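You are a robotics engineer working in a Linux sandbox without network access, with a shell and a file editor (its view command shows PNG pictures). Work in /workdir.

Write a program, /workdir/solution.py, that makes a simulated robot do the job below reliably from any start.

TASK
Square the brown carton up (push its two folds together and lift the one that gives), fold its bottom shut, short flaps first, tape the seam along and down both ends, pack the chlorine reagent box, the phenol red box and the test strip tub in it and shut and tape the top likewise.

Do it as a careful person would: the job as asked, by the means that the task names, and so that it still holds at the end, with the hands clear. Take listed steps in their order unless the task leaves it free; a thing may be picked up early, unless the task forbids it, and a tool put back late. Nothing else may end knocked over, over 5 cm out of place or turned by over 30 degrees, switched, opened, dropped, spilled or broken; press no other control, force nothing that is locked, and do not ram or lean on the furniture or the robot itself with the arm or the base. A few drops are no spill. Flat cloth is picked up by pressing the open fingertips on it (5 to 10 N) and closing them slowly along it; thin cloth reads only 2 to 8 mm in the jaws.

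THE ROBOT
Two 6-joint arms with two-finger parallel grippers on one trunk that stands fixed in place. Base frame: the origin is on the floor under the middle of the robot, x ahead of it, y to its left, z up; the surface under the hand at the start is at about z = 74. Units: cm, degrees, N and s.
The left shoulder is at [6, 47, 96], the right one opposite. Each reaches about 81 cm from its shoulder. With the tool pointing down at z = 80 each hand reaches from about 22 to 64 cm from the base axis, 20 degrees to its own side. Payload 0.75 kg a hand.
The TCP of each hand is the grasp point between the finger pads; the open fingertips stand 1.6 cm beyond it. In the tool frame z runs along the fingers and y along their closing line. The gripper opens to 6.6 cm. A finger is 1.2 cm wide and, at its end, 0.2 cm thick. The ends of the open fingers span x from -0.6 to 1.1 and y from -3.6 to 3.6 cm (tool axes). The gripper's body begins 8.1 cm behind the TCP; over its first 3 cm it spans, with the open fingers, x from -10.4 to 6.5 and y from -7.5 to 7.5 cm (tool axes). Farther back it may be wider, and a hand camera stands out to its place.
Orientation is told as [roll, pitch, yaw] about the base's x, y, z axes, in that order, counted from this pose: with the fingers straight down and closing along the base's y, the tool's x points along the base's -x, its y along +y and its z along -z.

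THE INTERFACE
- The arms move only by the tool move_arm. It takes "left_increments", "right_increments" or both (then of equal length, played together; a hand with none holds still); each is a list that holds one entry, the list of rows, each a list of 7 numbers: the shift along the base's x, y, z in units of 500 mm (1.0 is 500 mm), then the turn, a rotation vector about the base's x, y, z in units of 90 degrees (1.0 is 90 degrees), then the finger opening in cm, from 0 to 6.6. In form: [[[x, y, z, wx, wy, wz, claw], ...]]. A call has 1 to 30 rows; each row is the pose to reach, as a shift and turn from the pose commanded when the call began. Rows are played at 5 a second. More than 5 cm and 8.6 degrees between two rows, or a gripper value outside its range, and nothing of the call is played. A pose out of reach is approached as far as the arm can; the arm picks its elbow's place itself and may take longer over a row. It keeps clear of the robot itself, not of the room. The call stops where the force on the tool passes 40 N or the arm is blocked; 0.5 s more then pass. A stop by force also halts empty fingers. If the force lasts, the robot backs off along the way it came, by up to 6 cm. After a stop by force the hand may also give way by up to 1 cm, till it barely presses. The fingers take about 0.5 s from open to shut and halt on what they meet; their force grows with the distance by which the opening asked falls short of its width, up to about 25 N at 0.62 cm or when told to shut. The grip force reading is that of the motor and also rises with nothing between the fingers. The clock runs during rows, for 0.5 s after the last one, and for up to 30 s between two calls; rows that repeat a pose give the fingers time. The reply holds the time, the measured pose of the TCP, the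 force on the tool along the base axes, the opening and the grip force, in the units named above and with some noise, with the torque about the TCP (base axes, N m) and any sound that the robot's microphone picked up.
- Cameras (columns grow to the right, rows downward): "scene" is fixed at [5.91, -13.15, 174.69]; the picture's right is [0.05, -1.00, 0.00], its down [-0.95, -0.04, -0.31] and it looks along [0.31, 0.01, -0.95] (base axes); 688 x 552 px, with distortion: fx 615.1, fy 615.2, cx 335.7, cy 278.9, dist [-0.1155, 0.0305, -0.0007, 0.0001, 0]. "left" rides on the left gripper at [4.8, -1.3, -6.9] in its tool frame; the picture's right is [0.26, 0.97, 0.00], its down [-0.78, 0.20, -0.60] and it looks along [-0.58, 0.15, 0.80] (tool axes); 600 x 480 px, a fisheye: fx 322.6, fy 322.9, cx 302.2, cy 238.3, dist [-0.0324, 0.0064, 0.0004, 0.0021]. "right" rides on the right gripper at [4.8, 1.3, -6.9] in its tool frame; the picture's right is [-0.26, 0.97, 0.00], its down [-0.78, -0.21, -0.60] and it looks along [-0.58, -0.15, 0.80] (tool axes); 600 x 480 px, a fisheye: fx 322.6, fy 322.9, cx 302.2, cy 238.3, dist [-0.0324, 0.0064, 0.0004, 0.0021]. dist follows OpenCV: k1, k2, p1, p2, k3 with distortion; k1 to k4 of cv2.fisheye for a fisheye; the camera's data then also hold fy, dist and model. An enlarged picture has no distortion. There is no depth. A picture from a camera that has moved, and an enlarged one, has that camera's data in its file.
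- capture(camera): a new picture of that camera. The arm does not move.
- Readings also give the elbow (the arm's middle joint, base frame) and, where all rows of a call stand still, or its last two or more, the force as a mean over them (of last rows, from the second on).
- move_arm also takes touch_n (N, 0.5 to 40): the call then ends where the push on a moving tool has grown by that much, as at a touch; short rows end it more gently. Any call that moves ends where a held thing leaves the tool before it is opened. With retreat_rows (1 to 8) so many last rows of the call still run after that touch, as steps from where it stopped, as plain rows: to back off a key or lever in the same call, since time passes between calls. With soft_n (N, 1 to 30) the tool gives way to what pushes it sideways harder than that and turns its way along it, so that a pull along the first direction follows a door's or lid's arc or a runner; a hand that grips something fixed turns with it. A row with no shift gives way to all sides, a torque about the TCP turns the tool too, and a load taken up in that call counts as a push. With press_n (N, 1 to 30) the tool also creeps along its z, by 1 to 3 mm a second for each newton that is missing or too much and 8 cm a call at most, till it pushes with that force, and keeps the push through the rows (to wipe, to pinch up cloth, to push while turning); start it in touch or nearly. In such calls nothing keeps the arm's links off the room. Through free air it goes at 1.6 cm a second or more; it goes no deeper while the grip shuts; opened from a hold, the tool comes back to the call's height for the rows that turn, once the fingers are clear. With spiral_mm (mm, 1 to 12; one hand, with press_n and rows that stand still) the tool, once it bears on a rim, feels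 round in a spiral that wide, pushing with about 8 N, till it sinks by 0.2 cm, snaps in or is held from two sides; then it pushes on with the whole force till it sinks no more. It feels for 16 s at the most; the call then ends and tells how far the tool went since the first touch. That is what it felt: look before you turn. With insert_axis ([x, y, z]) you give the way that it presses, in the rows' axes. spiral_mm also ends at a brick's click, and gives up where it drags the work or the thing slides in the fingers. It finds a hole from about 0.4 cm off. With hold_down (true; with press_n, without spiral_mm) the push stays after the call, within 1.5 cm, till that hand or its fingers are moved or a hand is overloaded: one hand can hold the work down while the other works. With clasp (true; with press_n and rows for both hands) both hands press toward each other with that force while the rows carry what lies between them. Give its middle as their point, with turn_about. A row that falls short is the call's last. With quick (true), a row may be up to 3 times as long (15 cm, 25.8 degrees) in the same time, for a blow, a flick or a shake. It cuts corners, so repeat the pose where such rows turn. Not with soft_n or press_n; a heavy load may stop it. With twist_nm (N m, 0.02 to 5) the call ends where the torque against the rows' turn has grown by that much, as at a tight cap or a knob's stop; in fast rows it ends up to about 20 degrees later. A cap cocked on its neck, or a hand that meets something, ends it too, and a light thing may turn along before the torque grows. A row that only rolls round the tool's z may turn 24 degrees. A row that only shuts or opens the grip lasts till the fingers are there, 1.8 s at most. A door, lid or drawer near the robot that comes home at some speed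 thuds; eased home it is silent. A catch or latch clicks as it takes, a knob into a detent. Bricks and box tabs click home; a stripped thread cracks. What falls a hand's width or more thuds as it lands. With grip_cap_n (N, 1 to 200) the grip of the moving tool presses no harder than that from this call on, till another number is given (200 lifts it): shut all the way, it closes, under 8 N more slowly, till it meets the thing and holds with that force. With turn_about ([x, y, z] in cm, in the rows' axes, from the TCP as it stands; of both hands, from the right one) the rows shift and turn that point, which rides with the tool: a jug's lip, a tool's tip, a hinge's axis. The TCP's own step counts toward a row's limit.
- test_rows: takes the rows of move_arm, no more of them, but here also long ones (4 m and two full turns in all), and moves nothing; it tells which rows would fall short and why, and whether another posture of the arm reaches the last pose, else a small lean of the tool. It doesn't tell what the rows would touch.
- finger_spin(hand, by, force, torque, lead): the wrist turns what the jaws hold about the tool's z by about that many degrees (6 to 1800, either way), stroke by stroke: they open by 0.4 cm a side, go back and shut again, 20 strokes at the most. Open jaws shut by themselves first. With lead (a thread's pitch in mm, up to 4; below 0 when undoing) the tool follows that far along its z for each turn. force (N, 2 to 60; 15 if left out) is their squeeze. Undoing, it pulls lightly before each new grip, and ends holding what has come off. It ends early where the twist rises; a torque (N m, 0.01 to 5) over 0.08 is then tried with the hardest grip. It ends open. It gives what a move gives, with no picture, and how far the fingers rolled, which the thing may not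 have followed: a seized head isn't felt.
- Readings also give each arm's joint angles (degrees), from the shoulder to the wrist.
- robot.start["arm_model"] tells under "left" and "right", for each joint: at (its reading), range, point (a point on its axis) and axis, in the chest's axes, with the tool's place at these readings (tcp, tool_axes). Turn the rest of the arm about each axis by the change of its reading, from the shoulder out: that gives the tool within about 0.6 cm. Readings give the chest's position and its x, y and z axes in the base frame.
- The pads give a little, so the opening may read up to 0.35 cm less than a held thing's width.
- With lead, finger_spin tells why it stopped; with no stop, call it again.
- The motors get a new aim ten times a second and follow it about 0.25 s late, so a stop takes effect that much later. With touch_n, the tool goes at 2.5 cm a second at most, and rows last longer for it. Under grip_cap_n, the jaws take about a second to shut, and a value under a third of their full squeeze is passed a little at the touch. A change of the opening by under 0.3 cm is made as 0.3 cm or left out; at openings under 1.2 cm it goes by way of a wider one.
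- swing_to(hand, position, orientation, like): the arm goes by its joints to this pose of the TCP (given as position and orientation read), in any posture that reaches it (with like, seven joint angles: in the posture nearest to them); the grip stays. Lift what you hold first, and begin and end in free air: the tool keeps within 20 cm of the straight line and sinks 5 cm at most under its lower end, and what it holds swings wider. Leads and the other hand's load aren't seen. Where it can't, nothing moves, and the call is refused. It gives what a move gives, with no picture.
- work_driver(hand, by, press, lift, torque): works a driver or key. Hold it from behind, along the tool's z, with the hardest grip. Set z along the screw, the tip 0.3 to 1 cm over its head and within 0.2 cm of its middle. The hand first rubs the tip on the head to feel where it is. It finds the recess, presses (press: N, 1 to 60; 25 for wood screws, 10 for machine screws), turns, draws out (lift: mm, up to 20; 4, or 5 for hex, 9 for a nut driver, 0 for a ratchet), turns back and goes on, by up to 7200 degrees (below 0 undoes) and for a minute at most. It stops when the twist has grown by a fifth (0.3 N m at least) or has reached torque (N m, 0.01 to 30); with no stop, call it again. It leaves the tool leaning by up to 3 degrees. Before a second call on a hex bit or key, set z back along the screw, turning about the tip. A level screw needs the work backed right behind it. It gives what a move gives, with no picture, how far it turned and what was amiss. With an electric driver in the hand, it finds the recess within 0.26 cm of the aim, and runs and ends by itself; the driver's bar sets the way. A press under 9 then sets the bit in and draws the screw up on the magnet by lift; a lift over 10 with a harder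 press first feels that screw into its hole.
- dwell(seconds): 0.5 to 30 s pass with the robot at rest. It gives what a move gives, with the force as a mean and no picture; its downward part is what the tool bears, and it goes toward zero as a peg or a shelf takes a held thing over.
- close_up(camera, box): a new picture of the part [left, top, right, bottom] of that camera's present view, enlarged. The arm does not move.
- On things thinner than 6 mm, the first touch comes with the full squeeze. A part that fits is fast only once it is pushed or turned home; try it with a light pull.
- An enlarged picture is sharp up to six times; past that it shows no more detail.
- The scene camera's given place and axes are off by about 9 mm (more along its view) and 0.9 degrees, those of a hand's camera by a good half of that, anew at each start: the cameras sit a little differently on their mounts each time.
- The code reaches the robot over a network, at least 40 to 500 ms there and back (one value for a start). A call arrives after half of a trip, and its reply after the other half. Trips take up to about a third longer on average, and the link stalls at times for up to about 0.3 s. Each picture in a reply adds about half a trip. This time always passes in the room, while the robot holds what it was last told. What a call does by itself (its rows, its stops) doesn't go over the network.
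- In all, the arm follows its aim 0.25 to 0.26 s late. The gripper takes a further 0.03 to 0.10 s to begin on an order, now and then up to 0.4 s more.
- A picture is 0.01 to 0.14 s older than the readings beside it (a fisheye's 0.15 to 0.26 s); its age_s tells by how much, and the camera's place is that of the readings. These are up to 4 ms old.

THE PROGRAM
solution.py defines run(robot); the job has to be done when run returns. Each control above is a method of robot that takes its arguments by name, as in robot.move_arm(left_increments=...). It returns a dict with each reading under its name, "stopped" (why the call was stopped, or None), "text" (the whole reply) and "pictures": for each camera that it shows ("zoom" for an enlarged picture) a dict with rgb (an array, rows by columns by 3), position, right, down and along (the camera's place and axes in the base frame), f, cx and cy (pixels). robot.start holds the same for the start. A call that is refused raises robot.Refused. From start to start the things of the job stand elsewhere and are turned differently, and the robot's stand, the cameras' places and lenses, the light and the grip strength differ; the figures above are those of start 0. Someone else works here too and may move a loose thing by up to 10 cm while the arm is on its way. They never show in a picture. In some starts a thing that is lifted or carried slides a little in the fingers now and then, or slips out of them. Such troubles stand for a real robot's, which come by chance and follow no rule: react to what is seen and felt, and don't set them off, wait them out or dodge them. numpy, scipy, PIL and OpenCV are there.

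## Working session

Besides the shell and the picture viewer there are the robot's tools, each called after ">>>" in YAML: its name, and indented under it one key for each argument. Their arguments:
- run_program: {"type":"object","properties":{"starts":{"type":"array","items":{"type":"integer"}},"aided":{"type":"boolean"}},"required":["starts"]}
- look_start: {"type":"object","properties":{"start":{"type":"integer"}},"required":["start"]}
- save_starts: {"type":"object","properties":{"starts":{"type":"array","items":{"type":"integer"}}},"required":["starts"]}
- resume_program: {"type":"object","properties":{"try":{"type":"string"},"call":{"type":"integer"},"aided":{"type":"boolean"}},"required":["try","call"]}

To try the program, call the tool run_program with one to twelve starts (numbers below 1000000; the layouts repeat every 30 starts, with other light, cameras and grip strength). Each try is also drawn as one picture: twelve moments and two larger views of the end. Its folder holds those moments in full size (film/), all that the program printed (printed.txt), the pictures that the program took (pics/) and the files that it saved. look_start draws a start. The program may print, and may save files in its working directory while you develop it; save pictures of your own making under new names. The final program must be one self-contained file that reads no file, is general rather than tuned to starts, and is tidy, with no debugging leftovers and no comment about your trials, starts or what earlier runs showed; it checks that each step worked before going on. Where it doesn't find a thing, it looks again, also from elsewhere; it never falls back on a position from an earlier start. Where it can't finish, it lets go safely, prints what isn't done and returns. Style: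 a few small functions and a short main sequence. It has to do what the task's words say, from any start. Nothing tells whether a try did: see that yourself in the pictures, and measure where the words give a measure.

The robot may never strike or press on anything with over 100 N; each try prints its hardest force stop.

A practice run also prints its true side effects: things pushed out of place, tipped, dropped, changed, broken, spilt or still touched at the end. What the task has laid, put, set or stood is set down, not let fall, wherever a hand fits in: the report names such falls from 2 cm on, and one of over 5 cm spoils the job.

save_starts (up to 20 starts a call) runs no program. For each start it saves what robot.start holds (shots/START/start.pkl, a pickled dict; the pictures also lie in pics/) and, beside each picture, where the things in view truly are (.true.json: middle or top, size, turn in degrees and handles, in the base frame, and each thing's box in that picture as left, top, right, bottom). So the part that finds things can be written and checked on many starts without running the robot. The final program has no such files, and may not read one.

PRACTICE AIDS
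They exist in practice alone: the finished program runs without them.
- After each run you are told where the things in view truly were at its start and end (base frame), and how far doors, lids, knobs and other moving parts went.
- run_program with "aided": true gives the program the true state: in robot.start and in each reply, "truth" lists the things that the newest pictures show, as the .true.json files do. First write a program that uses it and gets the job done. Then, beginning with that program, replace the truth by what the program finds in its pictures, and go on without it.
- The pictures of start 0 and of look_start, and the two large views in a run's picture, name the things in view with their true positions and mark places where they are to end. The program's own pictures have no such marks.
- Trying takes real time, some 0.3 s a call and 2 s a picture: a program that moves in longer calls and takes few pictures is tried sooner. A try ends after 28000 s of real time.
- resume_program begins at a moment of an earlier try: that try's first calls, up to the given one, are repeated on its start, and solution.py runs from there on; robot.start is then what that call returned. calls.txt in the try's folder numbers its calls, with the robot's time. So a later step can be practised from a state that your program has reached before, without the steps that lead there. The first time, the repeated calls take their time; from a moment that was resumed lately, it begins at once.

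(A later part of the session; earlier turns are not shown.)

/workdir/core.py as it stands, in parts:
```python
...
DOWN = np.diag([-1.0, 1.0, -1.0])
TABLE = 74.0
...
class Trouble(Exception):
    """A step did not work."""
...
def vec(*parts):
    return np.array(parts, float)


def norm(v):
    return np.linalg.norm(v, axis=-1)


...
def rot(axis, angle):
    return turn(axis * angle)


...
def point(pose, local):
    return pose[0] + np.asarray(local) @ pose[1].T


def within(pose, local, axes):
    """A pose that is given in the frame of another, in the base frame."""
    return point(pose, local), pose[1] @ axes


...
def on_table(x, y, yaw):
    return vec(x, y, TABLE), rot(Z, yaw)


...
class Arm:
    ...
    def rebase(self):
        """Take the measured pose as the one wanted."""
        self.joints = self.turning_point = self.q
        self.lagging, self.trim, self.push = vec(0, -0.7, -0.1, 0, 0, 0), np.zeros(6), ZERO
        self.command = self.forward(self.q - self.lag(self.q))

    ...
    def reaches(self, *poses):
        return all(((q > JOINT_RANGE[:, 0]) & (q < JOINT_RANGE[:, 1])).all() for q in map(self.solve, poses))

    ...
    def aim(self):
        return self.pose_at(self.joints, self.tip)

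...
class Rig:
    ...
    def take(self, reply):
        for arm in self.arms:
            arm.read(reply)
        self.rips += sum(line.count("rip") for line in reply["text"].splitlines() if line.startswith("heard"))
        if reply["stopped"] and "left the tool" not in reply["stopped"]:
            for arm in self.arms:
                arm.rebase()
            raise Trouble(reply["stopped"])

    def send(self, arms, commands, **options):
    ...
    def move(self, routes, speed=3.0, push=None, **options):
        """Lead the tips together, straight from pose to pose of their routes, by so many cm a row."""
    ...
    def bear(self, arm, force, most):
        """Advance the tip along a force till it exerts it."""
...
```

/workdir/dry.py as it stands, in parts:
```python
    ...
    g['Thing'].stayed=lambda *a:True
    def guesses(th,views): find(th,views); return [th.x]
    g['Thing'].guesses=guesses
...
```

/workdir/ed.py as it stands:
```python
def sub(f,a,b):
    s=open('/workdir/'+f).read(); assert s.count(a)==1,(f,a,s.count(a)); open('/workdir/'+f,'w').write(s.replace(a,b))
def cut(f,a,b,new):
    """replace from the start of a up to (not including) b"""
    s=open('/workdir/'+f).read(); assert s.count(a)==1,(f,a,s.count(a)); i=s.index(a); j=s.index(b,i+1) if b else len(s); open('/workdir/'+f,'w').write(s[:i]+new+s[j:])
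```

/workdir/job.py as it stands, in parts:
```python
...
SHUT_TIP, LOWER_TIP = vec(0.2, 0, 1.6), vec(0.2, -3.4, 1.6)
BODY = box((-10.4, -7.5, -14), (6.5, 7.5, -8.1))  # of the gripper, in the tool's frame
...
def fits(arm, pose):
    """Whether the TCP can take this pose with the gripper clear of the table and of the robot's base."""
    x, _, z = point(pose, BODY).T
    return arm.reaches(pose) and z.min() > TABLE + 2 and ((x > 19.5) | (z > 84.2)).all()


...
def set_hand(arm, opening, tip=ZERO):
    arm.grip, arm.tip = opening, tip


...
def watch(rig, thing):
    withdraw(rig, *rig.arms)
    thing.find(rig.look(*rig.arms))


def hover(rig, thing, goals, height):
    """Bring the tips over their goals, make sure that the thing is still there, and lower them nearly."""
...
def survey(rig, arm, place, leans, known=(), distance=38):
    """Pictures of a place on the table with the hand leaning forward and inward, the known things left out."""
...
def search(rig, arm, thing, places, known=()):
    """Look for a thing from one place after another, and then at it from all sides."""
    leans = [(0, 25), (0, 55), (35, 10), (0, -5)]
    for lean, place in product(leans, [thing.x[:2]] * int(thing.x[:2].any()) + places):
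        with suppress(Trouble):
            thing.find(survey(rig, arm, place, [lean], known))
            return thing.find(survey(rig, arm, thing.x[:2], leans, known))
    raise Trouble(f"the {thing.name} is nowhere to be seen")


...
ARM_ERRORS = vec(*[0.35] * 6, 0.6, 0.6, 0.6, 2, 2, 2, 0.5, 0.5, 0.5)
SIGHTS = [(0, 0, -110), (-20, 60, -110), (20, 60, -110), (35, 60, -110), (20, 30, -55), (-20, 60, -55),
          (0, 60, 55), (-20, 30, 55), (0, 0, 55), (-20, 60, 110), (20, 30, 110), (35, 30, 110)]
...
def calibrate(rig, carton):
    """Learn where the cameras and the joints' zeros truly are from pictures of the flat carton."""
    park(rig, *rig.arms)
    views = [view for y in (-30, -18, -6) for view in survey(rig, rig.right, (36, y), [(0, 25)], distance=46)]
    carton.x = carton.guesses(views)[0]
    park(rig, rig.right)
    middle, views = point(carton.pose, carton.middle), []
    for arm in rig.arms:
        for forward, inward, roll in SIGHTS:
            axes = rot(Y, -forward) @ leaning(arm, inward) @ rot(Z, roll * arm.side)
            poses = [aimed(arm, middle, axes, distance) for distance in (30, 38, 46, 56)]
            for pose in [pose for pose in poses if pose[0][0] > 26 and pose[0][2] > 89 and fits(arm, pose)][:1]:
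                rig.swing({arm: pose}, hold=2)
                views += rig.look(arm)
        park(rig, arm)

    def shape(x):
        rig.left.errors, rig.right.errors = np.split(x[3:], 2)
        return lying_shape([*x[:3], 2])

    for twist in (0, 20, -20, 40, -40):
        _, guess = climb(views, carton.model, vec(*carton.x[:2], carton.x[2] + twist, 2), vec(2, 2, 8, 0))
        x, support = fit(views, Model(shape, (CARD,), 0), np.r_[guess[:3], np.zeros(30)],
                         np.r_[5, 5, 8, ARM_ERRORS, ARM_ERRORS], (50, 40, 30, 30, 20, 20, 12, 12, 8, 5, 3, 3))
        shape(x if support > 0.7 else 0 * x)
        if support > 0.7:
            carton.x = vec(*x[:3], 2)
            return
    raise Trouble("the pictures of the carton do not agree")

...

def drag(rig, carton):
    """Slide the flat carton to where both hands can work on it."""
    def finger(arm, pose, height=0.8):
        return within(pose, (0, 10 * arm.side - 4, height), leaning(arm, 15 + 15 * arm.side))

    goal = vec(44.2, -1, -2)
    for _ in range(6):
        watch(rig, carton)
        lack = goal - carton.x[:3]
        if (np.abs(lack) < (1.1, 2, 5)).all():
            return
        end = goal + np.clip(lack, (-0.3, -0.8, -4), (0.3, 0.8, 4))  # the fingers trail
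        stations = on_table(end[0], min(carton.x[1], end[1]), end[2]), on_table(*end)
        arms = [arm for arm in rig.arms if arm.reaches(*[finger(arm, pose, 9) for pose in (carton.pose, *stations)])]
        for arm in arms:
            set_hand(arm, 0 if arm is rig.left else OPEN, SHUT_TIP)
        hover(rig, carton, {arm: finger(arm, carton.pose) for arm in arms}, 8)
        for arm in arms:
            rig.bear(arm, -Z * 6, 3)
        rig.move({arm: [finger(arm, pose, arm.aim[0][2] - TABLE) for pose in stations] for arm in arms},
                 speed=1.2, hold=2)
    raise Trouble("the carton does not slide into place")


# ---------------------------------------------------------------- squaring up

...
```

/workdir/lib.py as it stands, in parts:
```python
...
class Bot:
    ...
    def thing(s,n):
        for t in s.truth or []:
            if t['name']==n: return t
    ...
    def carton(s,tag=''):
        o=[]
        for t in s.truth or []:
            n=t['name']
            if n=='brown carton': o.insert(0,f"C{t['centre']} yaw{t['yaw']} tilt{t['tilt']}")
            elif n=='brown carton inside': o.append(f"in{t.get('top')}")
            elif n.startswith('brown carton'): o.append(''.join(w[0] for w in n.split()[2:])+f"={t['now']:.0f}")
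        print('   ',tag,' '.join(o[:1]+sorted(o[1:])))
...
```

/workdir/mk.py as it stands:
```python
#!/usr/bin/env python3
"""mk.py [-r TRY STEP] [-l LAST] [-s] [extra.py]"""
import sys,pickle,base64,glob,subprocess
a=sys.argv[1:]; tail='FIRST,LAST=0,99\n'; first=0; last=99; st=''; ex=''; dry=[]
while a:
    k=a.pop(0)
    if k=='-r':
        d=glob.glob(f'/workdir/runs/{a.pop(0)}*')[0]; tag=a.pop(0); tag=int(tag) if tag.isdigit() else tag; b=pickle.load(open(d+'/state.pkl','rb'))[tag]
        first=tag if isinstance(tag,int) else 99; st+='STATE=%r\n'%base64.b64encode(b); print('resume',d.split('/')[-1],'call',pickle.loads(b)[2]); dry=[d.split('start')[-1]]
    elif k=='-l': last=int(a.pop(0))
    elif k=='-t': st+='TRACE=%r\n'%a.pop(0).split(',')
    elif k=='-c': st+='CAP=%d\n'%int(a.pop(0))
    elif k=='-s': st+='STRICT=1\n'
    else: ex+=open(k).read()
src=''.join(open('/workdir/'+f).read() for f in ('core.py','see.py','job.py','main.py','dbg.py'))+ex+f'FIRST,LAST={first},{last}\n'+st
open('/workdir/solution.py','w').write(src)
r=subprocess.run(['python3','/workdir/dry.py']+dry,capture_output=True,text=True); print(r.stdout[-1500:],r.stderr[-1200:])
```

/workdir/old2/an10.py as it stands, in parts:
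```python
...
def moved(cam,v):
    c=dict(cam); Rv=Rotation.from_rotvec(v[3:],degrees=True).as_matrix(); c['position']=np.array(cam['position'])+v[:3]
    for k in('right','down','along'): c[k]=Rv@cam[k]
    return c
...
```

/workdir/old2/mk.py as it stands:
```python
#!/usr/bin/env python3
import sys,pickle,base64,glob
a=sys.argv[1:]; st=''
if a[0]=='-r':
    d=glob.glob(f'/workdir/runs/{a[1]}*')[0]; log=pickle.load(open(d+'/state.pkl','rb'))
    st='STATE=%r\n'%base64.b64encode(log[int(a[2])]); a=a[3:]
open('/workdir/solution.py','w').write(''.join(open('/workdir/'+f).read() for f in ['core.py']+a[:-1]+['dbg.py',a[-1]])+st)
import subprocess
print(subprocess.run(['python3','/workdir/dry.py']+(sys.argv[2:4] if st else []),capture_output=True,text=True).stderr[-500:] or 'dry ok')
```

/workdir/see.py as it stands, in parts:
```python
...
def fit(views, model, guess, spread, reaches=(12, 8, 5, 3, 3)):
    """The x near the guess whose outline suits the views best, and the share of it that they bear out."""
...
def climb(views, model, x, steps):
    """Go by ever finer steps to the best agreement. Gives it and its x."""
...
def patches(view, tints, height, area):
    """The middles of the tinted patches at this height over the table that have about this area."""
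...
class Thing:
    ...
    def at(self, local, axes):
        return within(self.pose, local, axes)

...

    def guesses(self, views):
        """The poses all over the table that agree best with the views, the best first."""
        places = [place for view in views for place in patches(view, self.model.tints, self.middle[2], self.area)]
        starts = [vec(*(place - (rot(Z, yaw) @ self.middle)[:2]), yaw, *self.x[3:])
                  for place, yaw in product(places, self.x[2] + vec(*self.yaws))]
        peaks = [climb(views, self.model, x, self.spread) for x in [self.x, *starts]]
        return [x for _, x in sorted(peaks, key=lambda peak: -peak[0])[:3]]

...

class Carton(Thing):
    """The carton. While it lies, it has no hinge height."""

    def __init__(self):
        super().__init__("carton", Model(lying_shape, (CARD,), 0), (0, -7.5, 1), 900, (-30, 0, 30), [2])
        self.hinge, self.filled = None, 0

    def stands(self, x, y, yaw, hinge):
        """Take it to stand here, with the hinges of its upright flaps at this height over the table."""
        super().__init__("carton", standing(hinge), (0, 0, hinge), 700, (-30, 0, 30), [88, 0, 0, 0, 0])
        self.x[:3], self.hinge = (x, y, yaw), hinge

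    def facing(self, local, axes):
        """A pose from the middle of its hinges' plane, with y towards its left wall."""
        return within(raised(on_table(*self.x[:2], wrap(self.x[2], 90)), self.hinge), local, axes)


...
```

```bash
cd /workdir; python3 - <<'E'
from ed import *
sub('job.py','''    """Whether the TCP can take this pose with the gripper clear of the table and of the robot's base."""
    x, _, z = point(pose, BODY).T
    return arm.reaches(pose) and z.min() > TABLE + 2 and ((x > 19.5) | (z > 84.2)).all()
''','''    """Whether the TCP can take this pose with the gripper clear of the table, the robot's base and the shoulder."""
    x, y, z = point(pose, BODY).T
    apart = np.hypot(x - arm.shoulder[0], y - arm.shoulder[1])
    return arm.reaches(pose) and ((z > TABLE + 2) & ((x > 19.5) | (z > 84.2)) & (apart > 15)).all()
''')
sub('core.py','''        if reply["stopped"] and "left the tool" not in reply["stopped"]:
            for arm in self.arms:
                arm.rebase()
            raise Trouble(reply["stopped"])
''','''        hindrance = "a pose is out of reach" if "hand out of reach" in reply["text"] else reply["stopped"]
        if hindrance and "left the tool" not in hindrance:
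            for arm in self.arms:
                arm.rebase()
            raise Trouble(hindrance)
''')
cut('see.py','    def guesses(self, views):','class Carton(','''    def guesses(self, views, steps):
        """The poses all over the table that agree best with the views, the best first."""
        places = [place for view in views for place in patches(view, self.model.tints, self.middle[2], self.area)]
        places = [place for i, place in enumerate(places) if all(norm(place - other) > 2 for other in places[:i])]
        starts = [vec(*(place - (rot(Z, yaw) @ self.middle)[:2]), yaw, *self.x[3:])
                  for place, yaw in product(places, self.x[2] + vec(*self.yaws))]
        peaks = [climb(views, self.model, x, steps) for x in [self.x, *starts]]
        return [x for _, x in sorted(peaks, key=lambda peak: -peak[0])[:3]]

    def find(self, views, afresh=False):
        """Look for it where it was, then all over the table. Gives how far it has moved."""
        fits = [fit(views, self.model, self.x, self.spread) if views else (self.x, 0)]
        if views and (afresh or fits[0][1] < self.proof + 0.08):
            fits += [fit(views, self.model, guess, self.spread) for guess in self.guesses(views, self.spread)]
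        x, support = max(fits, key=lambda result: result[1])
        if support < self.proof:
            raise Trouble(f"the {self.name} is not to be seen")
        moved, self.x = norm(x[:2] - self.x[:2]), x
        return moved


''')
sub('job.py','return thing.find(survey(rig, arm, thing.x[:2], leans, known))','return thing.find(survey(rig, arm, thing.x[:2], leans, known), afresh=True)')
sub('job.py','carton.x = carton.guesses(views)[0]','carton.x = carton.guesses(views, FLAT_STEPS)[0]')
sub('job.py','carton.x[2] + twist, 2), vec(2, 2, 8, 0))','carton.x[2] + twist, 2), FLAT_STEPS)')
sub('job.py','SIGHTS = [','FLAT_STEPS = vec(2, 2, 8, 0)\nSIGHTS = [')
cut('job.py','def drag(rig, carton):','# ---------------------------------------------------------------- squaring up','''def slide(rig, carton, spots, stations):
    """Press fingertips on these spots of the flat carton and lead it through the stations."""
    for arm in spots:
        set_hand(arm, 0, SHUT_TIP)
    hover(rig, carton, {arm: carton.at((*spot, 0.8), DOWN) for arm, spot in spots.items()}, 8)
    for arm in spots:
        rig.bear(arm, -Z * 6, 3)
    rig.move({arm: [within(on_table(*x), (*spot, arm.aim[0][2] - TABLE), DOWN) for x in stations]
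              for arm, spot in spots.items()}, speed=1.2, hold=2)


def drag(rig, carton):
    """Slide the flat carton to where both hands can work on it. At first only the right one may reach it."""
    goal = vec(44.2, -1, -2)
    for _ in range(6):
        watch(rig, carton)
        x = carton.x[:3]
        if (np.abs(goal - x) < (1.1, 2, 5)).all():
            return
        end = goal + np.clip(goal - x, (-0.3, -0.8, -2), (0.3, 0.8, 2))  # the fingers trail
        stations = (end[0], min(x[1], end[1]), end[2]), end
        if rig.left.reaches(*[within(on_table(*place), (-4, 9, 11), DOWN) for place in (x, *stations)]):
            slide(rig, carton, {rig.left: (-4, 9), rig.right: (0, -14)}, stations)
        else:
            slide(rig, carton, {rig.right: (0, -6.5)}, [x + Y * max(3, -6 - x[1])])
    raise Trouble("the carton does not slide into place")


''')
sub('dry.py','def guesses(th,views):','def guesses(th,views,*a):')
E
python3 mk.py -c 1300 | tail -7; python3 dry.py 0 1 2 5 11 17 19 20 25 28 29 2>&1 | grep -v "77.2\|CLEAR right \['overbend\|^ dry\|== end" | cut -c1-150 | head -50
```

```text
 ['[398] == end t=0']
 [113] CLEAR carton left ['overbend', 'stop_left_fold', 'hover', 'swing'] [44.9 12 83.1]
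 [127] CLEAR left ['hover', 'swing', 'play'] [41.4 20.8 83.8] 78.5 34.1 49.4
 [127] CLEAR right ['hover', 'swing', 'play'] [39.8 -22.9 83.8] 78.5 31.8 47.1
 [227] CLEAR left ['hover', 'swing', 'play'] [39.7 11.2 86.8] 77.2 33.6 49.7
 [227] CLEAR right ['hover', 'swing', 'play'] [33.3 -25.2 86.8] 77.2 23.3 39.4
 
0
 [120] CLEAR carton left ['overbend', 'stop_left_fold', 'hover', 'swing'] [44.9 12 83.1]
 [134] CLEAR left ['hover', 'swing', 'play'] [41.4 20.8 83.8] 78.5 34.1 49.4
 [134] CLEAR right ['hover', 'swing', 'play'] [39.8 -22.9 83.8] 78.5 31.8 47.1
1
 [122] CLEAR carton left ['overbend', 'stop_left_fold', 'hover', 'swing'] [44.9 12 83.1]
 [136] CLEAR left ['hover', 'swing', 'play'] [41.4 20.8 83.8] 78.5 34.1 49.4
 [136] CLEAR right ['hover', 'swing', 'play'] [39.8 -22.9 83.8] 78.5 31.8 47.1
2
 [114] CLEAR carton left ['overbend', 'stop_left_fold', 'hover', 'swing'] [44.9 12 83.1]
 [128] CLEAR left ['hover', 'swing', 'play'] [41.4 20.8 83.8] 78.5 34.1 49.4
 [128] CLEAR right ['hover', 'swing', 'play'] [39.8 -22.9 83.8] 78.5 31.8 47.1
5
 [122] CLEAR carton left ['overbend', 'stop_left_fold', 'hover', 'swing'] [44.9 12 83.1]
 [136] CLEAR left ['hover', 'swing', 'play'] [41.4 20.8 83.8] 78.5 34.1 49.4
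 [136] CLEAR right ['hover', 'swing', 'play'] [39.8 -22.9 83.8] 78.5 31.8 47.1
11
 [123] CLEAR carton left ['overbend', 'stop_left_fold', 'hover', 'swing'] [44.9 12 83.1]
 [137] CLEAR left ['hover', 'swing', 'play'] [41.4 20.8 83.8] 78.5 34.1 49.4
 [137] CLEAR right ['hover', 'swing', 'play'] [39.8 -22.9 83.8] 78.5 31.8 47.1
17
 [132] CLEAR carton left ['overbend', 'stop_left_fold', 'hover', 'swing'] [44.9 12 83.1]
 [146] CLEAR left ['hover', 'swing', 'play'] [41.4 20.8 83.8] 78.5 34.1 49.4
 [146] CLEAR right ['hover', 'swing', 'play'] [39.8 -22.9 83.8] 78.5 31.8 47.1
19
 [114] CLEAR carton left ['overbend', 'stop_left_fold', 'hover', 'swing'] [44.9 12 83.1]
 [128] CLEAR left ['hover', 'swing', 'play'] [41.4 20.8 83.8] 78.5 34.1 49.4
 [128] CLEAR right ['hover', 'swing', 'play'] [39.8 -22.9 83.8] 78.5 31.8 47.1
20
 [123] CLEAR carton left ['overbend', 'stop_left_fold', 'hover', 'swing'] [44.9 12 83.1]
 [137] CLEAR left ['hover', 'swing', 'play'] [41.4 20.8 83.8] 78.5 34.1 49.4
 [137] CLEAR right ['hover', 'swing', 'play'] [39.8 -22.9 83.8] 78.5 31.8 47.1
25
 [113] CLEAR carton left ['overbend', 'stop_left_fold', 'hover', 'swing'] [44.9 12 83.1]
 [127] CLEAR left ['hover', 'swing', 'play'] [41.4 20.8 83.8] 78.5 34.1 49.4
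 [127] CLEAR right ['hover', 'swing', 'play'] [39.8 -22.9 83.8] 78.5 31.8 47.1
28
 [123] CLEAR carton left ['overbend', 'stop_left_fold', 'hover', 'swing'] [44.9 12 83.1]
 [137] CLEAR left ['hover', 'swing', 'play'] [41.4 20.8 83.8] 78.5 34.1 49.4
 [137] CLEAR right ['hover', 'swing', 'play'] [39.8 -22.9 83.8] 78.5 31.8 47.1
29
 [124] CLEAR carton left ['overbend', 'stop_left_fold', 'hover', 'swing'] [44.9 12 83.1]
 [138] CLEAR left ['hover', 'swing', 'play'] [41.4 20.8 83.8] 78.5 34.1 49.4
 [138] CLEAR right ['hover', 'swing', 'play'] [39.8 -22.9 83.8] 78.5 31.8 47.1
```

```bash
cd /workdir; python3 mk.py -c 1300 x1.py | head -2; nproc
```

```text
12
 dry
2
```

>>> run_program:
  starts: [0,1,5,28,17,20]
  aided: true

```text
start 0: the program ran to its end; ended at 1441 s after 798 calls; force stops 0; side effects: none; picture: runs/110_start0/film.png
truly, at the start (base frame, cm): brown carton middle [34.8, -12.7, 74.2], turned -107.0 degrees; chlorine reagent box middle [32.3, 13.2, 75.7], turned -15.0 degrees; brown carton inside top [30.6, -11.4, 81.8], turned -107.0 degrees; phenol red box middle [40.5, 22.4, 75.5], turned 71.0 degrees; test strip tub middle [41.3, 7.6, 76.2], turned -40.0 degrees; brown carton back wall middle [30.5, -27.0, 75.1], turned to 178.0 degrees (shut 90.0, open 0.0); brown carton back top flap middle [38.9, -29.6, 75.1], turned to 0.0 degrees (shut 90.0, open 0.0); brown carton front top flap middle [43.3, -15.3, 74.2], turned to 0.0 degrees (shut 90.0, open 0.0); brown carton left wall middle [35.9, -9.3, 74.8], turned to 2.0 degrees (shut 90.0, open 0.0); brown carton left top flap middle [44.0, -11.8, 74.8], turned to 0.0 degrees (shut 90.0, open 0.0); brown carton back bottom flap middle [22.0, -24.4, 75.1], turned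 to 0.0 degrees (shut 90.0, open 0.0); brown carton front bottom flap middle [26.3, -10.1, 74.2], turned to 0.0 degrees (shut 90.0, open 0.0); brown carton left bottom flap middle [27.7, -6.8, 74.8], turned to 0.0 degrees (shut 90.0, open 0.0); leaflet middle [71.8, -23.0, 87.3], turned -91.0 degrees
truly, at the end (base frame, cm): brown carton middle [35.6, -9.4, 79.2], turned 180.0 degrees; chlorine reagent box middle [28.5, -2.4, 76.6], turned 87.0 degrees; brown carton inside top [35.6, -1.6, 75.0], turned 180.0 degrees; phenol red box middle [38.8, -3.2, 76.3], turned -92.0 degrees; test strip tub middle [26.2, 26.4, 76.2], turned -31.0 degrees; brown carton back top flap middle [35.9, 5.7, 88.5], turned to 1.1 degrees (shut 90.0, open 0.0); brown carton front top flap middle [35.6, -9.6, 88.1], turned to -0.5 degrees (shut 90.0, open 0.0); brown carton right top flap middle [24.6, -1.8, 87.9], turned to 0.0 degrees (shut 90.0, open 0.0); brown carton back wall middle [35.9, 6.0, 79.6], turned to 89.1 degrees (shut 90.0, open 0.0); brown carton left top flap middle [46.9, -1.9, 87.9], turned to -0.1 degrees (shut 90.0, open 0.0); brown carton right wall middle [24.6, -1.6, 79.4], turned to 90.9 degrees (shut 90.0, open 0.0); brown carton back bottom flap middle [35.9, 2.3, 74.4], turned to 88.6 degrees (shut 90.0, open 0.0); brown carton front bottom flap middle [35.6, -5.4, 74.2], turned to 88.8 degrees (shut 90.0, open 0.0); brown carton left wall middle [46.9, -1.7, 79.4], turned to 90.9 degrees (shut 90.0, open 0.0); brown carton right bottom flap middle [28.4, -1.6, 74.7], turned to 89.6 degrees (shut 90.0, open 0.0)
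truly, parts that move: brown carton back wall turns from 90 (shut) to 0 (open) degrees: 178 at the start, 45 to 178 on the way, 89.1 at the end; brown carton back top flap turns from 90 (shut) to 0 (open) degrees: 0 at the start, -4 to 2.7 on the way, 1.1 at the end; brown carton front top flap turns from 90 (shut) to 0 (open) degrees: 0 at the start, -6.9 to 3.7 on the way, -0.5 at the end; brown carton left wall turns from 90 (shut) to 0 (open) degrees: 2 at the start, 2 to 135 on the way, 90.9 at the end; brown carton left top flap turns from 90 (shut) to 0 (open) degrees: 0 at the start, -0.1 to 0.5 on the way, -0.1 at the end; brown carton back bottom flap turns from 90 (shut) to 0 (open) degrees: 0 at the start, -1.4 to 90.3 on the way, 88.6 at the end; brown carton front bottom flap turns from 90 (shut) to 0 (open) degrees: 0 at the start, -1.6 to 90.3 on the way, 88.8 at the end; brown carton left bottom flap turns from 90 (shut) to 0 (open) degrees: 0 at the start, 0 to 144.7 on the way, 89.6 at the end

start 1: the program ran to its end; ended at 907 s after 571 calls; force stops 0; side effects: none; picture: runs/110_start1/film.png
truly, at the start (base frame, cm): brown carton middle [39.1, -16.7, 74.2], turned -90.0 degrees; chlorine reagent box middle [30.0, 9.6, 75.7], turned 127.0 degrees; brown carton inside top [34.6, -16.7, 81.8], turned -90.0 degrees; phenol red box middle [43.3, 10.4, 75.5], turned -88.0 degrees; test strip tub middle [54.2, -1.8, 76.2], turned 62.0 degrees; brown carton back wall middle [39.1, -31.7, 75.1], turned to 178.0 degrees (shut 90.0, open 0.0); brown carton back top flap middle [48.0, -31.7, 75.1], turned to 0.0 degrees (shut 90.0, open 0.0); brown carton back bottom flap middle [30.2, -31.7, 75.1], turned to 0.0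 degrees (shut 90.0, open 0.0); brown carton left bottom flap middle [30.6, -13.2, 74.8], turned to 0.0 degrees (shut 90.0, open 0.0); brown carton front top flap middle [48.0, -16.7, 74.2], turned to 0.0 degrees (shut 90.0, open 0.0); brown carton left wall middle [39.1, -13.2, 74.8], turned to 2.0 degrees (shut 90.0, open 0.0); brown carton left top flap middle [47.6, -13.2, 74.8], turned to 0.0 degrees (shut 90.0, open 0.0); brown carton front bottom flap middle [30.2, -16.7, 74.2], turned to 0.0 degrees (shut 90.0, open 0.0); blue tape gun middle [40.5, -58.8, 76.9], turned 10.0 degrees; leaflet middle [76.0, -24.2, 87.3], turned -90.0 degrees
truly, at the end (base frame, cm): brown carton middle [31.8, -2.4, 86.6], turned -60.0 degrees; chlorine reagent box middle [26.9, 16.3, 75.7], turned 180.0 degrees; brown carton inside top [38.5, 1.4, 91.1], turned -60.0 degrees; phenol red box middle [54.7, 19.2, 75.5], turned -4.0 degrees; test strip tub middle [53.9, 26.0, 76.2], turned 81.0 degrees; brown carton left bottom flap middle [33.4, 10.0, 95.1], turned to 0.6 degrees (shut 90.0, open 0.0); brown carton right bottom flap middle [44.6, -9.2, 95.1], turned to 0.9 degrees (shut 90.0, open 0.0); brown carton left wall middle [33.4, 10.1, 86.6], turned to 81.0 degrees (shut 90.0, open 0.0); brown carton back bottom flap middle [46.1, 3.3, 95.5], turned to -0.3 degrees (shut 90.0, open 0.0); brown carton front bottom flap middle [31.8, -2.5, 95.5], turned to -0.3 degrees (shut 90.0, open 0.0); brown carton right wall middle [44.6, -9.3, 86.6], turned to 81.0 degrees (shut 90.0, open 0.0); brown carton back wall middle [46.1, 3.2, 86.6], turned to 99.0 degrees (shut 90.0, open 0.0); brown carton left top flap middle [33.4, 10.0, 78.2], turned to 1.1 degrees (shut 90.0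, open 0.0); brown carton right top flap middle [44.6, -9.3, 78.2], turned to -0.0 degrees (shut 90.0, open 0.0); brown carton back top flap middle [46.1, 3.2, 77.8], turned to 1.0 degrees (shut 90.0, open 0.0); brown carton front top flap middle [31.9, -2.4, 77.8], turned to 0.4 degrees (shut 90.0, open 0.0)
truly, parts that move: brown carton back wall turns from 90 (shut) to 0 (open) degrees: 178 at the start, 45 to 178 on the way, 99 at the end; brown carton back top flap turns from 90 (shut) to 0 (open) degrees: 0 at the start, 0 to 1.5 on the way, 1 at the end; brown carton back bottom flap turns from 90 (shut) to 0 (open) degrees: 0 at the start, -0.4 to 0 on the way, -0.3 at the end; brown carton left bottom flap turns from 90 (shut) to 0 (open) degrees: 0 at the start, 0 to 1.2 on the way, 0.6 at the end; brown carton front top flap turns from 90 (shut) to 0 (open) degrees: 0 at the start, 0 to 0.5 on the way, 0.4 at the end; brown carton left wall turns from 90 (shut) to 0 (open) degrees: 2 at the start, 2 to 135 on the way, 81 at the end; brown carton left top flap turns from 90 (shut) to 0 (open) degrees: 0 at the start, 0 to 1.1 on the way, 1.1 at the end; brown carton front bottom flap turns from 90 (shut) to 0 (open) degrees: 0 at the start, -1.1 to 0.2 on the way, -0.3 at the end

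start 5: the program ran to its end; ended at 1148 s after 708 calls; force stops 1, the hardest at 46 N; side effects: none; picture: runs/110_start5/film.png
truly, at the start (base frame, cm): brown carton middle [36.6, -23.1, 74.2], turned -78.0 degrees; chlorine reagent box middle [47.1, 4.1, 75.7], turned 170.0 degrees; brown carton inside top [32.2, -24.0, 81.8], turned -78.0 degrees; phenol red box middle [52.5, 18.3, 75.5], turned 120.0 degrees; test strip tub middle [30.7, 0.6, 76.2], turned -172.0 degrees; brown carton back wall middle [39.8, -37.7, 75.1], turned to 178.0 degrees (shut 90.0, open 0.0); brown carton back top flap middle [48.5, -35.8, 75.1], turned to 0.0 degrees (shut 90.0, open 0.0); brown carton back bottom flap middle [31.1, -39.6, 75.1], turned to 0.0 degrees (shut 90.0, open 0.0); blue tape gun middle [45.9, -61.9, 76.9], turned 16.0 degrees; brown carton front top flap middle [45.2, -21.1, 74.2], turned to 0.0 degrees (shut 90.0, open 0.0); brown carton left wall middle [35.8, -19.6, 74.8], turned to 2.0 degrees (shut 90.0, open 0.0); brown carton front bottom flap middle [27.9, -25.0, 74.2], turned to 0.0 degrees (shut 90.0, open 0.0); brown carton left top flap middle [44.1, -17.8, 74.8], turned to 0.0 degrees (shut 90.0, open 0.0); brown carton left bottom flap middle [27.5, -21.5, 74.8], turned to 0.0 degrees (shut 90.0, open 0.0); leaflet middle [71.5, -23.9, 87.3], turned -92.0 degrees
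truly, at the end (base frame, cm): brown carton middle [32.2, -1.4, 86.6], turned -56.0 degrees; chlorine reagent box middle [27.9, 16.5, 75.7], turned 1.0 degrees; brown carton inside top [38.5, 2.9, 91.1], turned -56.0 degrees; phenol red box middle [55.0, 18.2, 75.5], turned -6.0 degrees; test strip tub middle [28.2, 26.1, 76.2], turned -139.0 degrees; brown carton left bottom flap middle [32.9, 11.2, 95.1], turned to 0.8 degrees (shut 90.0, open 0.0); brown carton back bottom flap middle [46.1, 5.3, 95.5], turned to -1.1 degrees (shut 90.0, open 0.0); brown carton right bottom flap middle [45.3, -7.3, 95.1], turned to 1.2 degrees (shut 90.0, open 0.0); brown carton left wall middle [32.8, 11.2, 86.6], turned to 81.4 degrees (shut 90.0, open 0.0); brown carton front bottom flap middle [32.2, -1.4, 95.5], turned to -0.5 degrees (shut 90.0, open 0.0); brown carton right wall middle [45.4, -7.3, 86.6], turned to 81.4 degrees (shut 90.0, open 0.0); brown carton back wall middle [46.0, 5.3, 86.6], turned to 98.6 degrees (shut 90.0, open 0.0); brown carton left top flap middle [32.8, 11.3, 78.2], turned to -0.5 degrees (shut 90.0, open 0.0); brown carton right top flap middle [45.3, -7.3, 78.2], turned to -0.0 degrees (shut 90.0, open 0.0); brown carton back top flap middle [46.0, 5.3, 77.8], turned to 0.9 degrees (shut 90.0, open 0.0); brown carton front top flap middle [32.2, -1.4, 77.8], turned to 0.5 degrees (shut 90.0, open 0.0)
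truly, parts that move: brown carton back wall turns from 90 (shut) to 0 (open) degrees: 178 at the start, 45 to 178 on the way, 98.6 at the end; brown carton back top flap turns from 90 (shut) to 0 (open) degrees: 0 at the start, 0 to 1.5 on the way, 0.9 at the end; brown carton back bottom flap turns from 90 (shut) to 0 (open) degrees: 0 at the start, -1.3 to 0 on the way, -1.1 at the end; brown carton front top flap turns from 90 (shut) to 0 (open) degrees: 0 at the start, 0 to 0.5 on the way, 0.5 at the end; brown carton left wall turns from 90 (shut) to 0 (open) degrees: 2 at the start, 2 to 135 on the way, 81.4 at the end; brown carton front bottom flap turns from 90 (shut) to 0 (open) degrees: 0 at the start, -0.7 to 0.2 on the way, -0.5 at the end; brown carton left top flap turns from 90 (shut) to 0 (open) degrees: 0 at the start, -0.5 to 0.5 on the way, -0.5 at the end; brown carton left bottom flap turns from 90 (shut) to 0 (open) degrees: 0 at the start, 0 to 1.8 on the way, 0.8 at the end

start 28: the program ran to its end; ended at 827 s after 571 calls; force stops 0; side effects: none; picture: runs/110_start28/film.png
truly, at the start (base frame, cm): brown carton middle [34.4, -10.8, 74.2], turned -56.0 degrees; chlorine reagent box middle [28.3, 16.6, 75.7], turned -123.0 degrees; brown carton inside top [30.7, -13.3, 81.8], turned -56.0 degrees; phenol red box middle [39.0, 33.8, 75.5], turned 96.0 degrees; test strip tub middle [50.1, 11.0, 76.2], turned -36.0 degrees; brown carton left bottom flap middle [25.4, -12.6, 74.8], turned to 0.0 degrees (shut 90.0, open 0.0); brown carton left wall middle [32.5, -7.9, 74.8], turned to 2.0 degrees (shut 90.0, open 0.0); brown carton front bottom flap middle [27.0, -15.8, 74.2], turned to 0.0 degrees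 (shut 90.0, open 0.0); brown carton left top flap middle [39.5, -3.2, 74.8], turned to 0.0 degrees (shut 90.0, open 0.0); brown carton front top flap middle [41.8, -5.9, 74.2], turned to 0.0 degrees (shut 90.0, open 0.0); brown carton back bottom flap middle [35.4, -28.2, 75.1], turned to 0.0 degrees (shut 90.0, open 0.0); brown carton back wall middle [42.7, -23.3, 75.1], turned to 178.0 degrees (shut 90.0, open 0.0); brown carton back top flap middle [50.1, -18.3, 75.1], turned to 0.0 degrees (shut 90.0, open 0.0)
truly, at the end (base frame, cm): brown carton middle [31.8, 0.3, 86.6], turned -69.0 degrees; chlorine reagent box middle [27.2, 16.6, 75.7], turned 1.0 degrees; brown carton inside top [38.9, 3.1, 91.1], turned -69.0 degrees; phenol red box middle [26.9, 26.6, 75.5], turned 0.0 degrees; test strip tub middle [53.8, 20.6, 76.2], turned -32.0 degrees; brown carton left bottom flap middle [35.2, 12.5, 95.1], turned to 0.7 degrees (shut 90.0, open 0.0); brown carton right bottom flap middle [43.3, -8.2, 95.1], turned to 0.8 degrees (shut 90.0, open 0.0); brown carton left wall middle [35.2, 12.6, 86.6], turned to 82.0 degrees (shut 90.0, open 0.0); brown carton back bottom flap middle [46.7, 4.0, 95.5], turned to -0.2 degrees (shut 90.0, open 0.0); brown carton front bottom flap middle [31.7, 0.3, 95.5], turned to -1.2 degrees (shut 90.0, open 0.0); brown carton right wall middle [43.3, -8.3, 86.6], turned to 82.0 degrees (shut 90.0, open 0.0); brown carton back wall middle [46.7, 3.9, 86.6], turned to 98.0 degrees (shut 90.0, open 0.0); brown carton left top flap middle [35.2, 12.5, 78.2], turned to 0.5 degrees (shut 90.0, open 0.0); brown carton right top flap middle [43.3, -8.3, 78.2], turned to 0.0 degrees (shut 90.0, open 0.0); blue tape gun middle [47.5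, -45.3, 76.9], turned -11.0 degrees; brown carton front top flap middle [31.8, 0.3, 77.8], turned to 0.6 degrees (shut 90.0, open 0.0)
truly, parts that move: brown carton left bottom flap turns from 90 (shut) to 0 (open) degrees: 0 at the start, 0 to 1.6 on the way, 0.7 at the end; brown carton left wall turns from 90 (shut) to 0 (open) degrees: 2 at the start, 2 to 135 on the way, 82 at the end; brown carton front bottom flap turns from 90 (shut) to 0 (open) degrees: 0 at the start, -1.2 to 0.3 on the way, -1.2 at the end; brown carton left top flap turns from 90 (shut) to 0 (open) degrees: 0 at the start, 0 to 0.6 on the way, 0.5 at the end; brown carton front top flap turns from 90 (shut) to 0 (open) degrees: 0 at the start, 0 to 0.6 on the way, 0.6 at the end; brown carton back bottom flap turns from 90 (shut) to 0 (open) degrees: 0 at the start, -0.3 to 0 on the way, -0.2 at the end; brown carton back wall turns from 90 (shut) to 0 (open) degrees: 178 at the start, 45 to 178 on the way, 98 at the end; brown carton back top flap turns from 90 (shut) to 0 (open) degrees: 0 at the start, 0 to 0.7 on the way, 0.6 at the end

start 17: the program ran to its end; ended at 829 s after 561 calls; force stops 0; side effects: none; picture: runs/110_start17/film.png
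truly, at the start (base frame, cm): brown carton middle [38.5, -28.6, 74.2], turned -81.0 degrees; chlorine reagent box middle [35.7, -7.2, 75.7], turned 54.0 degrees; brown carton inside top [34.1, -29.3, 81.8], turned -81.0 degrees; phenol red box middle [45.5, 16.6, 75.5], turned 179.0 degrees; test strip tub middle [54.4, -8.5, 76.2], turned -118.0 degrees; brown carton left bottom flap middle [29.6, -26.4, 74.8], turned to 0.0 degrees (shut 90.0, open 0.0); brown carton front bottom flap middle [29.7, -30.0, 74.2], turned to 0.0 degrees (shut 90.0, open 0.0); brown carton left wall middle [38.0, -25.1, 74.8], turned to 2.0 degrees (shut 90.0, open 0.0); brown carton back bottom flap middle [32.0, -44.8, 75.1], turned to 0.0 degrees (shut 90.0, open 0.0); brown carton back wall middle [40.8, -43.4, 75.1], turned to 178.0 degrees (shut 90.0, open 0.0); brown carton left top flap middle [46.4, -23.8, 74.8], turned to 0.0 degrees (shut 90.0, open 0.0); brown carton front top flap middle [47.3, -27.2, 74.2], turned to 0.0 degrees (shut 90.0, open 0.0); brown carton right bottom flap middle [33.0, -48.2, 74.4], turned to -0.0 degrees (shut 90.0, open 0.0); brown carton right wall middle [41.4, -46.9, 74.4], turned to 2.0 degrees (shut 90.0, open 0.0); brown carton back top flap middle [49.6, -42.0, 75.1], turned to 0.0 degrees (shut 90.0, open 0.0); brown carton right top flap middle [49.7, -45.6, 74.4], turned to -0.0 degrees (shut 90.0, open 0.0)
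truly, at the end (base frame, cm): brown carton middle [32.2, -3.4, 86.6], turned -53.0 degrees; chlorine reagent box middle [27.5, 15.7, 75.7], turned 0.0 degrees; test strip tub middle [27.7, 25.6, 76.2], turned -107.0 degrees; brown carton left bottom flap middle [32.4, 8.8, 95.1], turned to 0.6 degrees (shut 90.0, open 0.0); brown carton right bottom flap middle [45.8, -8.9, 95.1], turned to 0.8 degrees (shut 90.0, open 0.0); brown carton back bottom flap middle [46.0, 3.3, 95.5], turned to -0.3 degrees (shut 90.0, open 0.0); brown carton left wall middle [32.4, 8.9, 86.6], turned to 78.2 degrees (shut 90.0, open 0.0); brown carton front bottom flap middle [32.2, -3.4, 95.5], turned to -0.1 degrees (shut 90.0, open 0.0); brown carton right wall middle [45.9, -9.0, 86.6], turned to 78.2 degrees (shut 90.0, open 0.0); brown carton back wall middle [46.0, 3.3, 86.6], turned to 101.8 degrees (shut 90.0, open 0.0); brown carton left top flap middle [32.4, 8.8, 78.2], turned to 0.3 degrees (shut 90.0, open 0.0); brown carton right top flap middle [45.8, -9.0, 78.2], turned to -0.0 degrees (shut 90.0, open 0.0); brown carton back top flap middle [46.0, 3.3, 77.8], turned to 0.8 degrees (shut 90.0, open 0.0); brown carton front top flap middle [32.2, -3.4, 77.8], turned to 0.7 degrees (shut 90.0, open 0.0)
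truly, parts that move: brown carton left bottom flap turns from 90 (shut) to 0 (open) degrees: 0 at the start, 0 to 0.8 on the way, 0.6 at the end; brown carton front bottom flap turns from 90 (shut) to 0 (open) degrees: 0 at the start, -0.9 to 0.4 on the way, -0.1 at the end; brown carton left wall turns from 90 (shut) to 0 (open) degrees: 2 at the start, 2 to 133.1 on the way, 78.2 at the end; brown carton back bottom flap turns from 90 (shut) to 0 (open) degrees: 0 at the start, -0.3 to 0 on the way, -0.3 at the end; brown carton back wall turns from 90 (shut) to 0 (open) degrees: 178 at the start, 46.9 to 178 on the way, 101.8 at the end; brown carton left top flap turns from 90 (shut) to 0 (open) degrees: 0 at the start, 0 to 0.3 on the way, 0.3 at the end; brown carton front top flap turns from 90 (shut) to 0 (open) degrees: 0 at the start, 0 to 0.7 on the way, 0.7 at the end; brown carton right bottom flap turns from 90 (shut) to 0 (open) degrees: -0 at the start, -0 to 1.5 on the way, 0.8 at the end

start 20: the program ran to its end; ended at 936 s after 535 calls; force stops 0; side effects: none; picture: runs/110_start20/film.png
truly, at the start (base frame, cm): brown carton middle [36.7, -9.3, 74.2], turned -111.0 degrees; chlorine reagent box middle [47.0, 18.1, 75.7], turned -117.0 degrees; brown carton inside top [32.5, -7.6, 81.8], turned -111.0 degrees; phenol red box middle [37.8, 24.9, 75.5], turned 51.0 degrees; test strip tub middle [34.9, 36.5, 76.2], turned -43.0 degrees; brown carton left wall middle [37.9, -6.0, 74.8], turned to 2.0 degrees (shut 90.0, open 0.0); brown carton left bottom flap middle [30.0, -2.9, 74.8], turned to 0.0 degrees (shut 90.0, open 0.0); brown carton front bottom flap middle [28.4, -6.1, 74.2], turned to 0.0 degrees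 (shut 90.0, open 0.0); brown carton left top flap middle [45.9, -9.0, 74.8], turned to 0.0 degrees (shut 90.0, open 0.0); brown carton front top flap middle [45.0, -12.5, 74.2], turned to 0.0 degrees (shut 90.0, open 0.0); brown carton back wall middle [31.3, -23.2, 75.1], turned to 178.0 degrees (shut 90.0, open 0.0); brown carton back bottom flap middle [23.0, -20.0, 75.1], turned to 0.0 degrees (shut 90.0, open 0.0); brown carton back top flap middle [39.6, -26.4, 75.1], turned to 0.0 degrees (shut 90.0, open 0.0); leaflet middle [71.9, -12.5, 87.3], turned -90.0 degrees; blue tape gun middle [49.8, -45.3, 76.9], turned -8.0 degrees
truly, at the end (base frame, cm): brown carton middle [30.7, -3.2, 86.6], turned -59.0 degrees; chlorine reagent box middle [26.8, 16.3, 75.7], turned 0.0 degrees; brown carton inside top [37.3, 0.8, 91.1], turned -59.0 degrees; phenol red box middle [53.8, 18.0, 75.5], turned -1.0 degrees; test strip tub middle [27.1, 26.1, 76.2], turned -52.0 degrees; brown carton left bottom flap middle [32.0, 9.5, 95.1], turned to 0.9 degrees (shut 90.0, open 0.0); brown carton right bottom flap middle [43.5, -9.6, 95.1], turned to 1.2 degrees (shut 90.0, open 0.0); brown carton left wall middle [32.0, 9.6, 86.6], turned to 82.7 degrees (shut 90.0, open 0.0); brown carton back bottom flap middle [44.8, 3.1, 95.5], turned to -0.7 degrees (shut 90.0, open 0.0); brown carton front bottom flap middle [30.7, -3.2, 95.5], turned to -0.5 degrees (shut 90.0, open 0.0); brown carton right wall middle [43.5, -9.6, 86.6], turned to 82.7 degrees (shut 90.0, open 0.0); brown carton back wall middle [44.8, 3.1, 86.6], turned to 97.3 degrees (shut 90.0, open 0.0); brown carton left top flap middle [32.0, 9.5, 78.2], turned to 0.5 degrees (shut 90.0, open 0.0); brown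 carton right top flap middle [43.5, -9.6, 78.2], turned to -0.0 degrees (shut 90.0, open 0.0); brown carton back top flap middle [44.7, 3.1, 77.8], turned to 0.7 degrees (shut 90.0, open 0.0); brown carton front top flap middle [30.8, -3.1, 77.8], turned to 0.6 degrees (shut 90.0, open 0.0)
truly, parts that move: brown carton left wall turns from 90 (shut) to 0 (open) degrees: 2 at the start, 2 to 133.6 on the way, 82.7 at the end; brown carton left bottom flap turns from 90 (shut) to 0 (open) degrees: 0 at the start, 0 to 2.1 on the way, 0.9 at the end; brown carton front bottom flap turns from 90 (shut) to 0 (open) degrees: 0 at the start, -1.2 to 0.9 on the way, -0.5 at the end; brown carton left top flap turns from 90 (shut) to 0 (open) degrees: 0 at the start, 0 to 0.5 on the way, 0.5 at the end; brown carton front top flap turns from 90 (shut) to 0 (open) degrees: 0 at the start, 0 to 0.6 on the way, 0.6 at the end; brown carton back wall turns from 90 (shut) to 0 (open) degrees: 178 at the start, 46.4 to 178 on the way, 97.3 at the end; brown carton back bottom flap turns from 90 (shut) to 0 (open) degrees: 0 at the start, -0.7 to 0 on the way, -0.7 at the end; brown carton back top flap turns from 90 (shut) to 0 (open) degrees: 0 at the start, 0 to 0.9 on the way, 0.7 at the end
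```

```bash
cd /workdir; for d in runs/110*; do echo "## $d"; grep -E "TROUB|GAVE|STOP|TEXT|CRASH|CAP|== end|RANGE" $d/log.txt | grep -v "left the tool" | cut -c1-140 | head -8; grep "==" $d/log.txt | tail -1; done
```

```text
## runs/110_start0
[102] TROUBLE the test strip tub is not in the hand ['clear_table', '__enter__', 'holding']
[657] TROUBLE the phenol red box is not to be seen ['pack', 'clear_table', '__enter__']
[701] TROUBLE the phenol red box is nowhere to be seen ['pack', 'clear_table', 'search']
[748] TROUBLE the phenol red box is not to be seen ['pack', 'clear_table', '__enter__']
[792] TROUBLE the phenol red box is nowhere to be seen ['pack', 'clear_table', 'search']
[798] GAVE UP the phenol red box is nowhere to be seen
[575] == 10 pack the phenol red box t=1058
## runs/110_start1
[349] RANGE left [59 -14 138 75 3 14] ['true_up', 'hover', 'move', 'pl']
[350] TEXT ["left hand out of reach, approached as far as the arm can: row 1 (row 1: the arm can't take that pose from this posture; short b
[350] TROUBLE a pose is out of reach ['fold_short_flaps', 'true_up', 'hover']
[350] RANGE left [59 -14 137 57 3 32] ['clench', 'go', 'move', 'pl']
[351] RANGE left [59 -20 139 28 6 61] ['recover', 'go', 'move', 'pl']
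[415] RANGE left [59 -15 139 76 4 13] ['true_up', 'hover', 'move', 'pl']
[416] TEXT ["left hand out of reach, approached as far as the arm can: row 2 (row 2: the arm can't take that pose from this posture; short b
[416] TROUBLE a pose is out of reach ['fold_short_flaps', 'true_up', 'hover']
[288] == 5 fold the short bottom flaps t=510
## runs/110_start17
[337] RANGE left [57 -18 135 22 7 69] ['true_up', 'hover', 'swing', 'pl']
[337] RANGE right [20 56 22 56 102 6] ['true_up', 'hover', 'swing', 'pl']
[340] RANGE left [57 -14 138 80 2 11] ['true_up', 'hover', 'move', 'pl']
[341] TEXT ["left hand out of reach, approached as far as the arm can: row 1 (row 1: the arm can't take that pose from this posture; short b
[341] TROUBLE a pose is out of reach ['fold_short_flaps', 'true_up', 'hover']
[341] RANGE left [57 -15 138 33 2 58] ['clench', 'go', 'move', 'pl']
[342] RANGE left [57 -21 139 17 6 74] ['recover', 'go', 'move', 'pl']
[344] RANGE right [19 64 12 56 104 4] ['recover', 'go', 'move', 'pl']
[282] == 5 fold the short bottom flaps t=467
## runs/110_start20
[308] TROUBLE the carton does not stay square ['fold_short_flaps', 'true_up']
[381] TROUBLE the carton does not stay square ['fold_short_flaps', 'true_up']
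[457] TROUBLE the carton does not stay square ['fold_short_flaps', 'true_up']
[529] TROUBLE the carton does not stay square ['fold_short_flaps', 'true_up']
[535] GAVE UP the carton does not stay square
[238] == 5 fold the short bottom flaps t=468
## runs/110_start28
[338] TROUBLE the carton does not stay square ['fold_short_flaps', 'true_up']
[414] TROUBLE the carton does not stay square ['fold_short_flaps', 'true_up']
[489] TROUBLE the carton does not stay square ['fold_short_flaps', 'true_up']
[565] TROUBLE the carton does not stay square ['fold_short_flaps', 'true_up']
[571] GAVE UP the carton does not stay square
[271] == 5 fold the short bottom flaps t=454
## runs/110_start5
[194] STOP stopped in row 7 (right hand): the force on the tool passed its limit at 46 N (the readings are from after the stop); the command
[194] TROUBLE stopped in row 7 (right hand): the force on the tool passed its limit at 46 N (the readings are from after the stop); the comm
[473] RANGE left [64 -18 135 -26 6 118] ['true_up', 'hover', 'swing', 'pl']
[473] RANGE right [18 58 18 64 105 6] ['true_up', 'hover', 'swing', 'pl']
[476] RANGE left [64 -15 139 -77 1 168] ['true_up', 'hover', 'move', 'pl']
[477] TEXT ['left hand out of reach, approached as far as the arm can: row 2 (row 2: joint 6 at its end (1 is at the shoulder); short by 2.5
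[477] TROUBLE a pose is out of reach ['fold_short_flaps', 'true_up', 'hover']
[477] RANGE left [64 -14 138 -40 1 131] ['clench', 'go', 'move', 'pl']
[419] == 5 fold the short bottom flaps t=740
```

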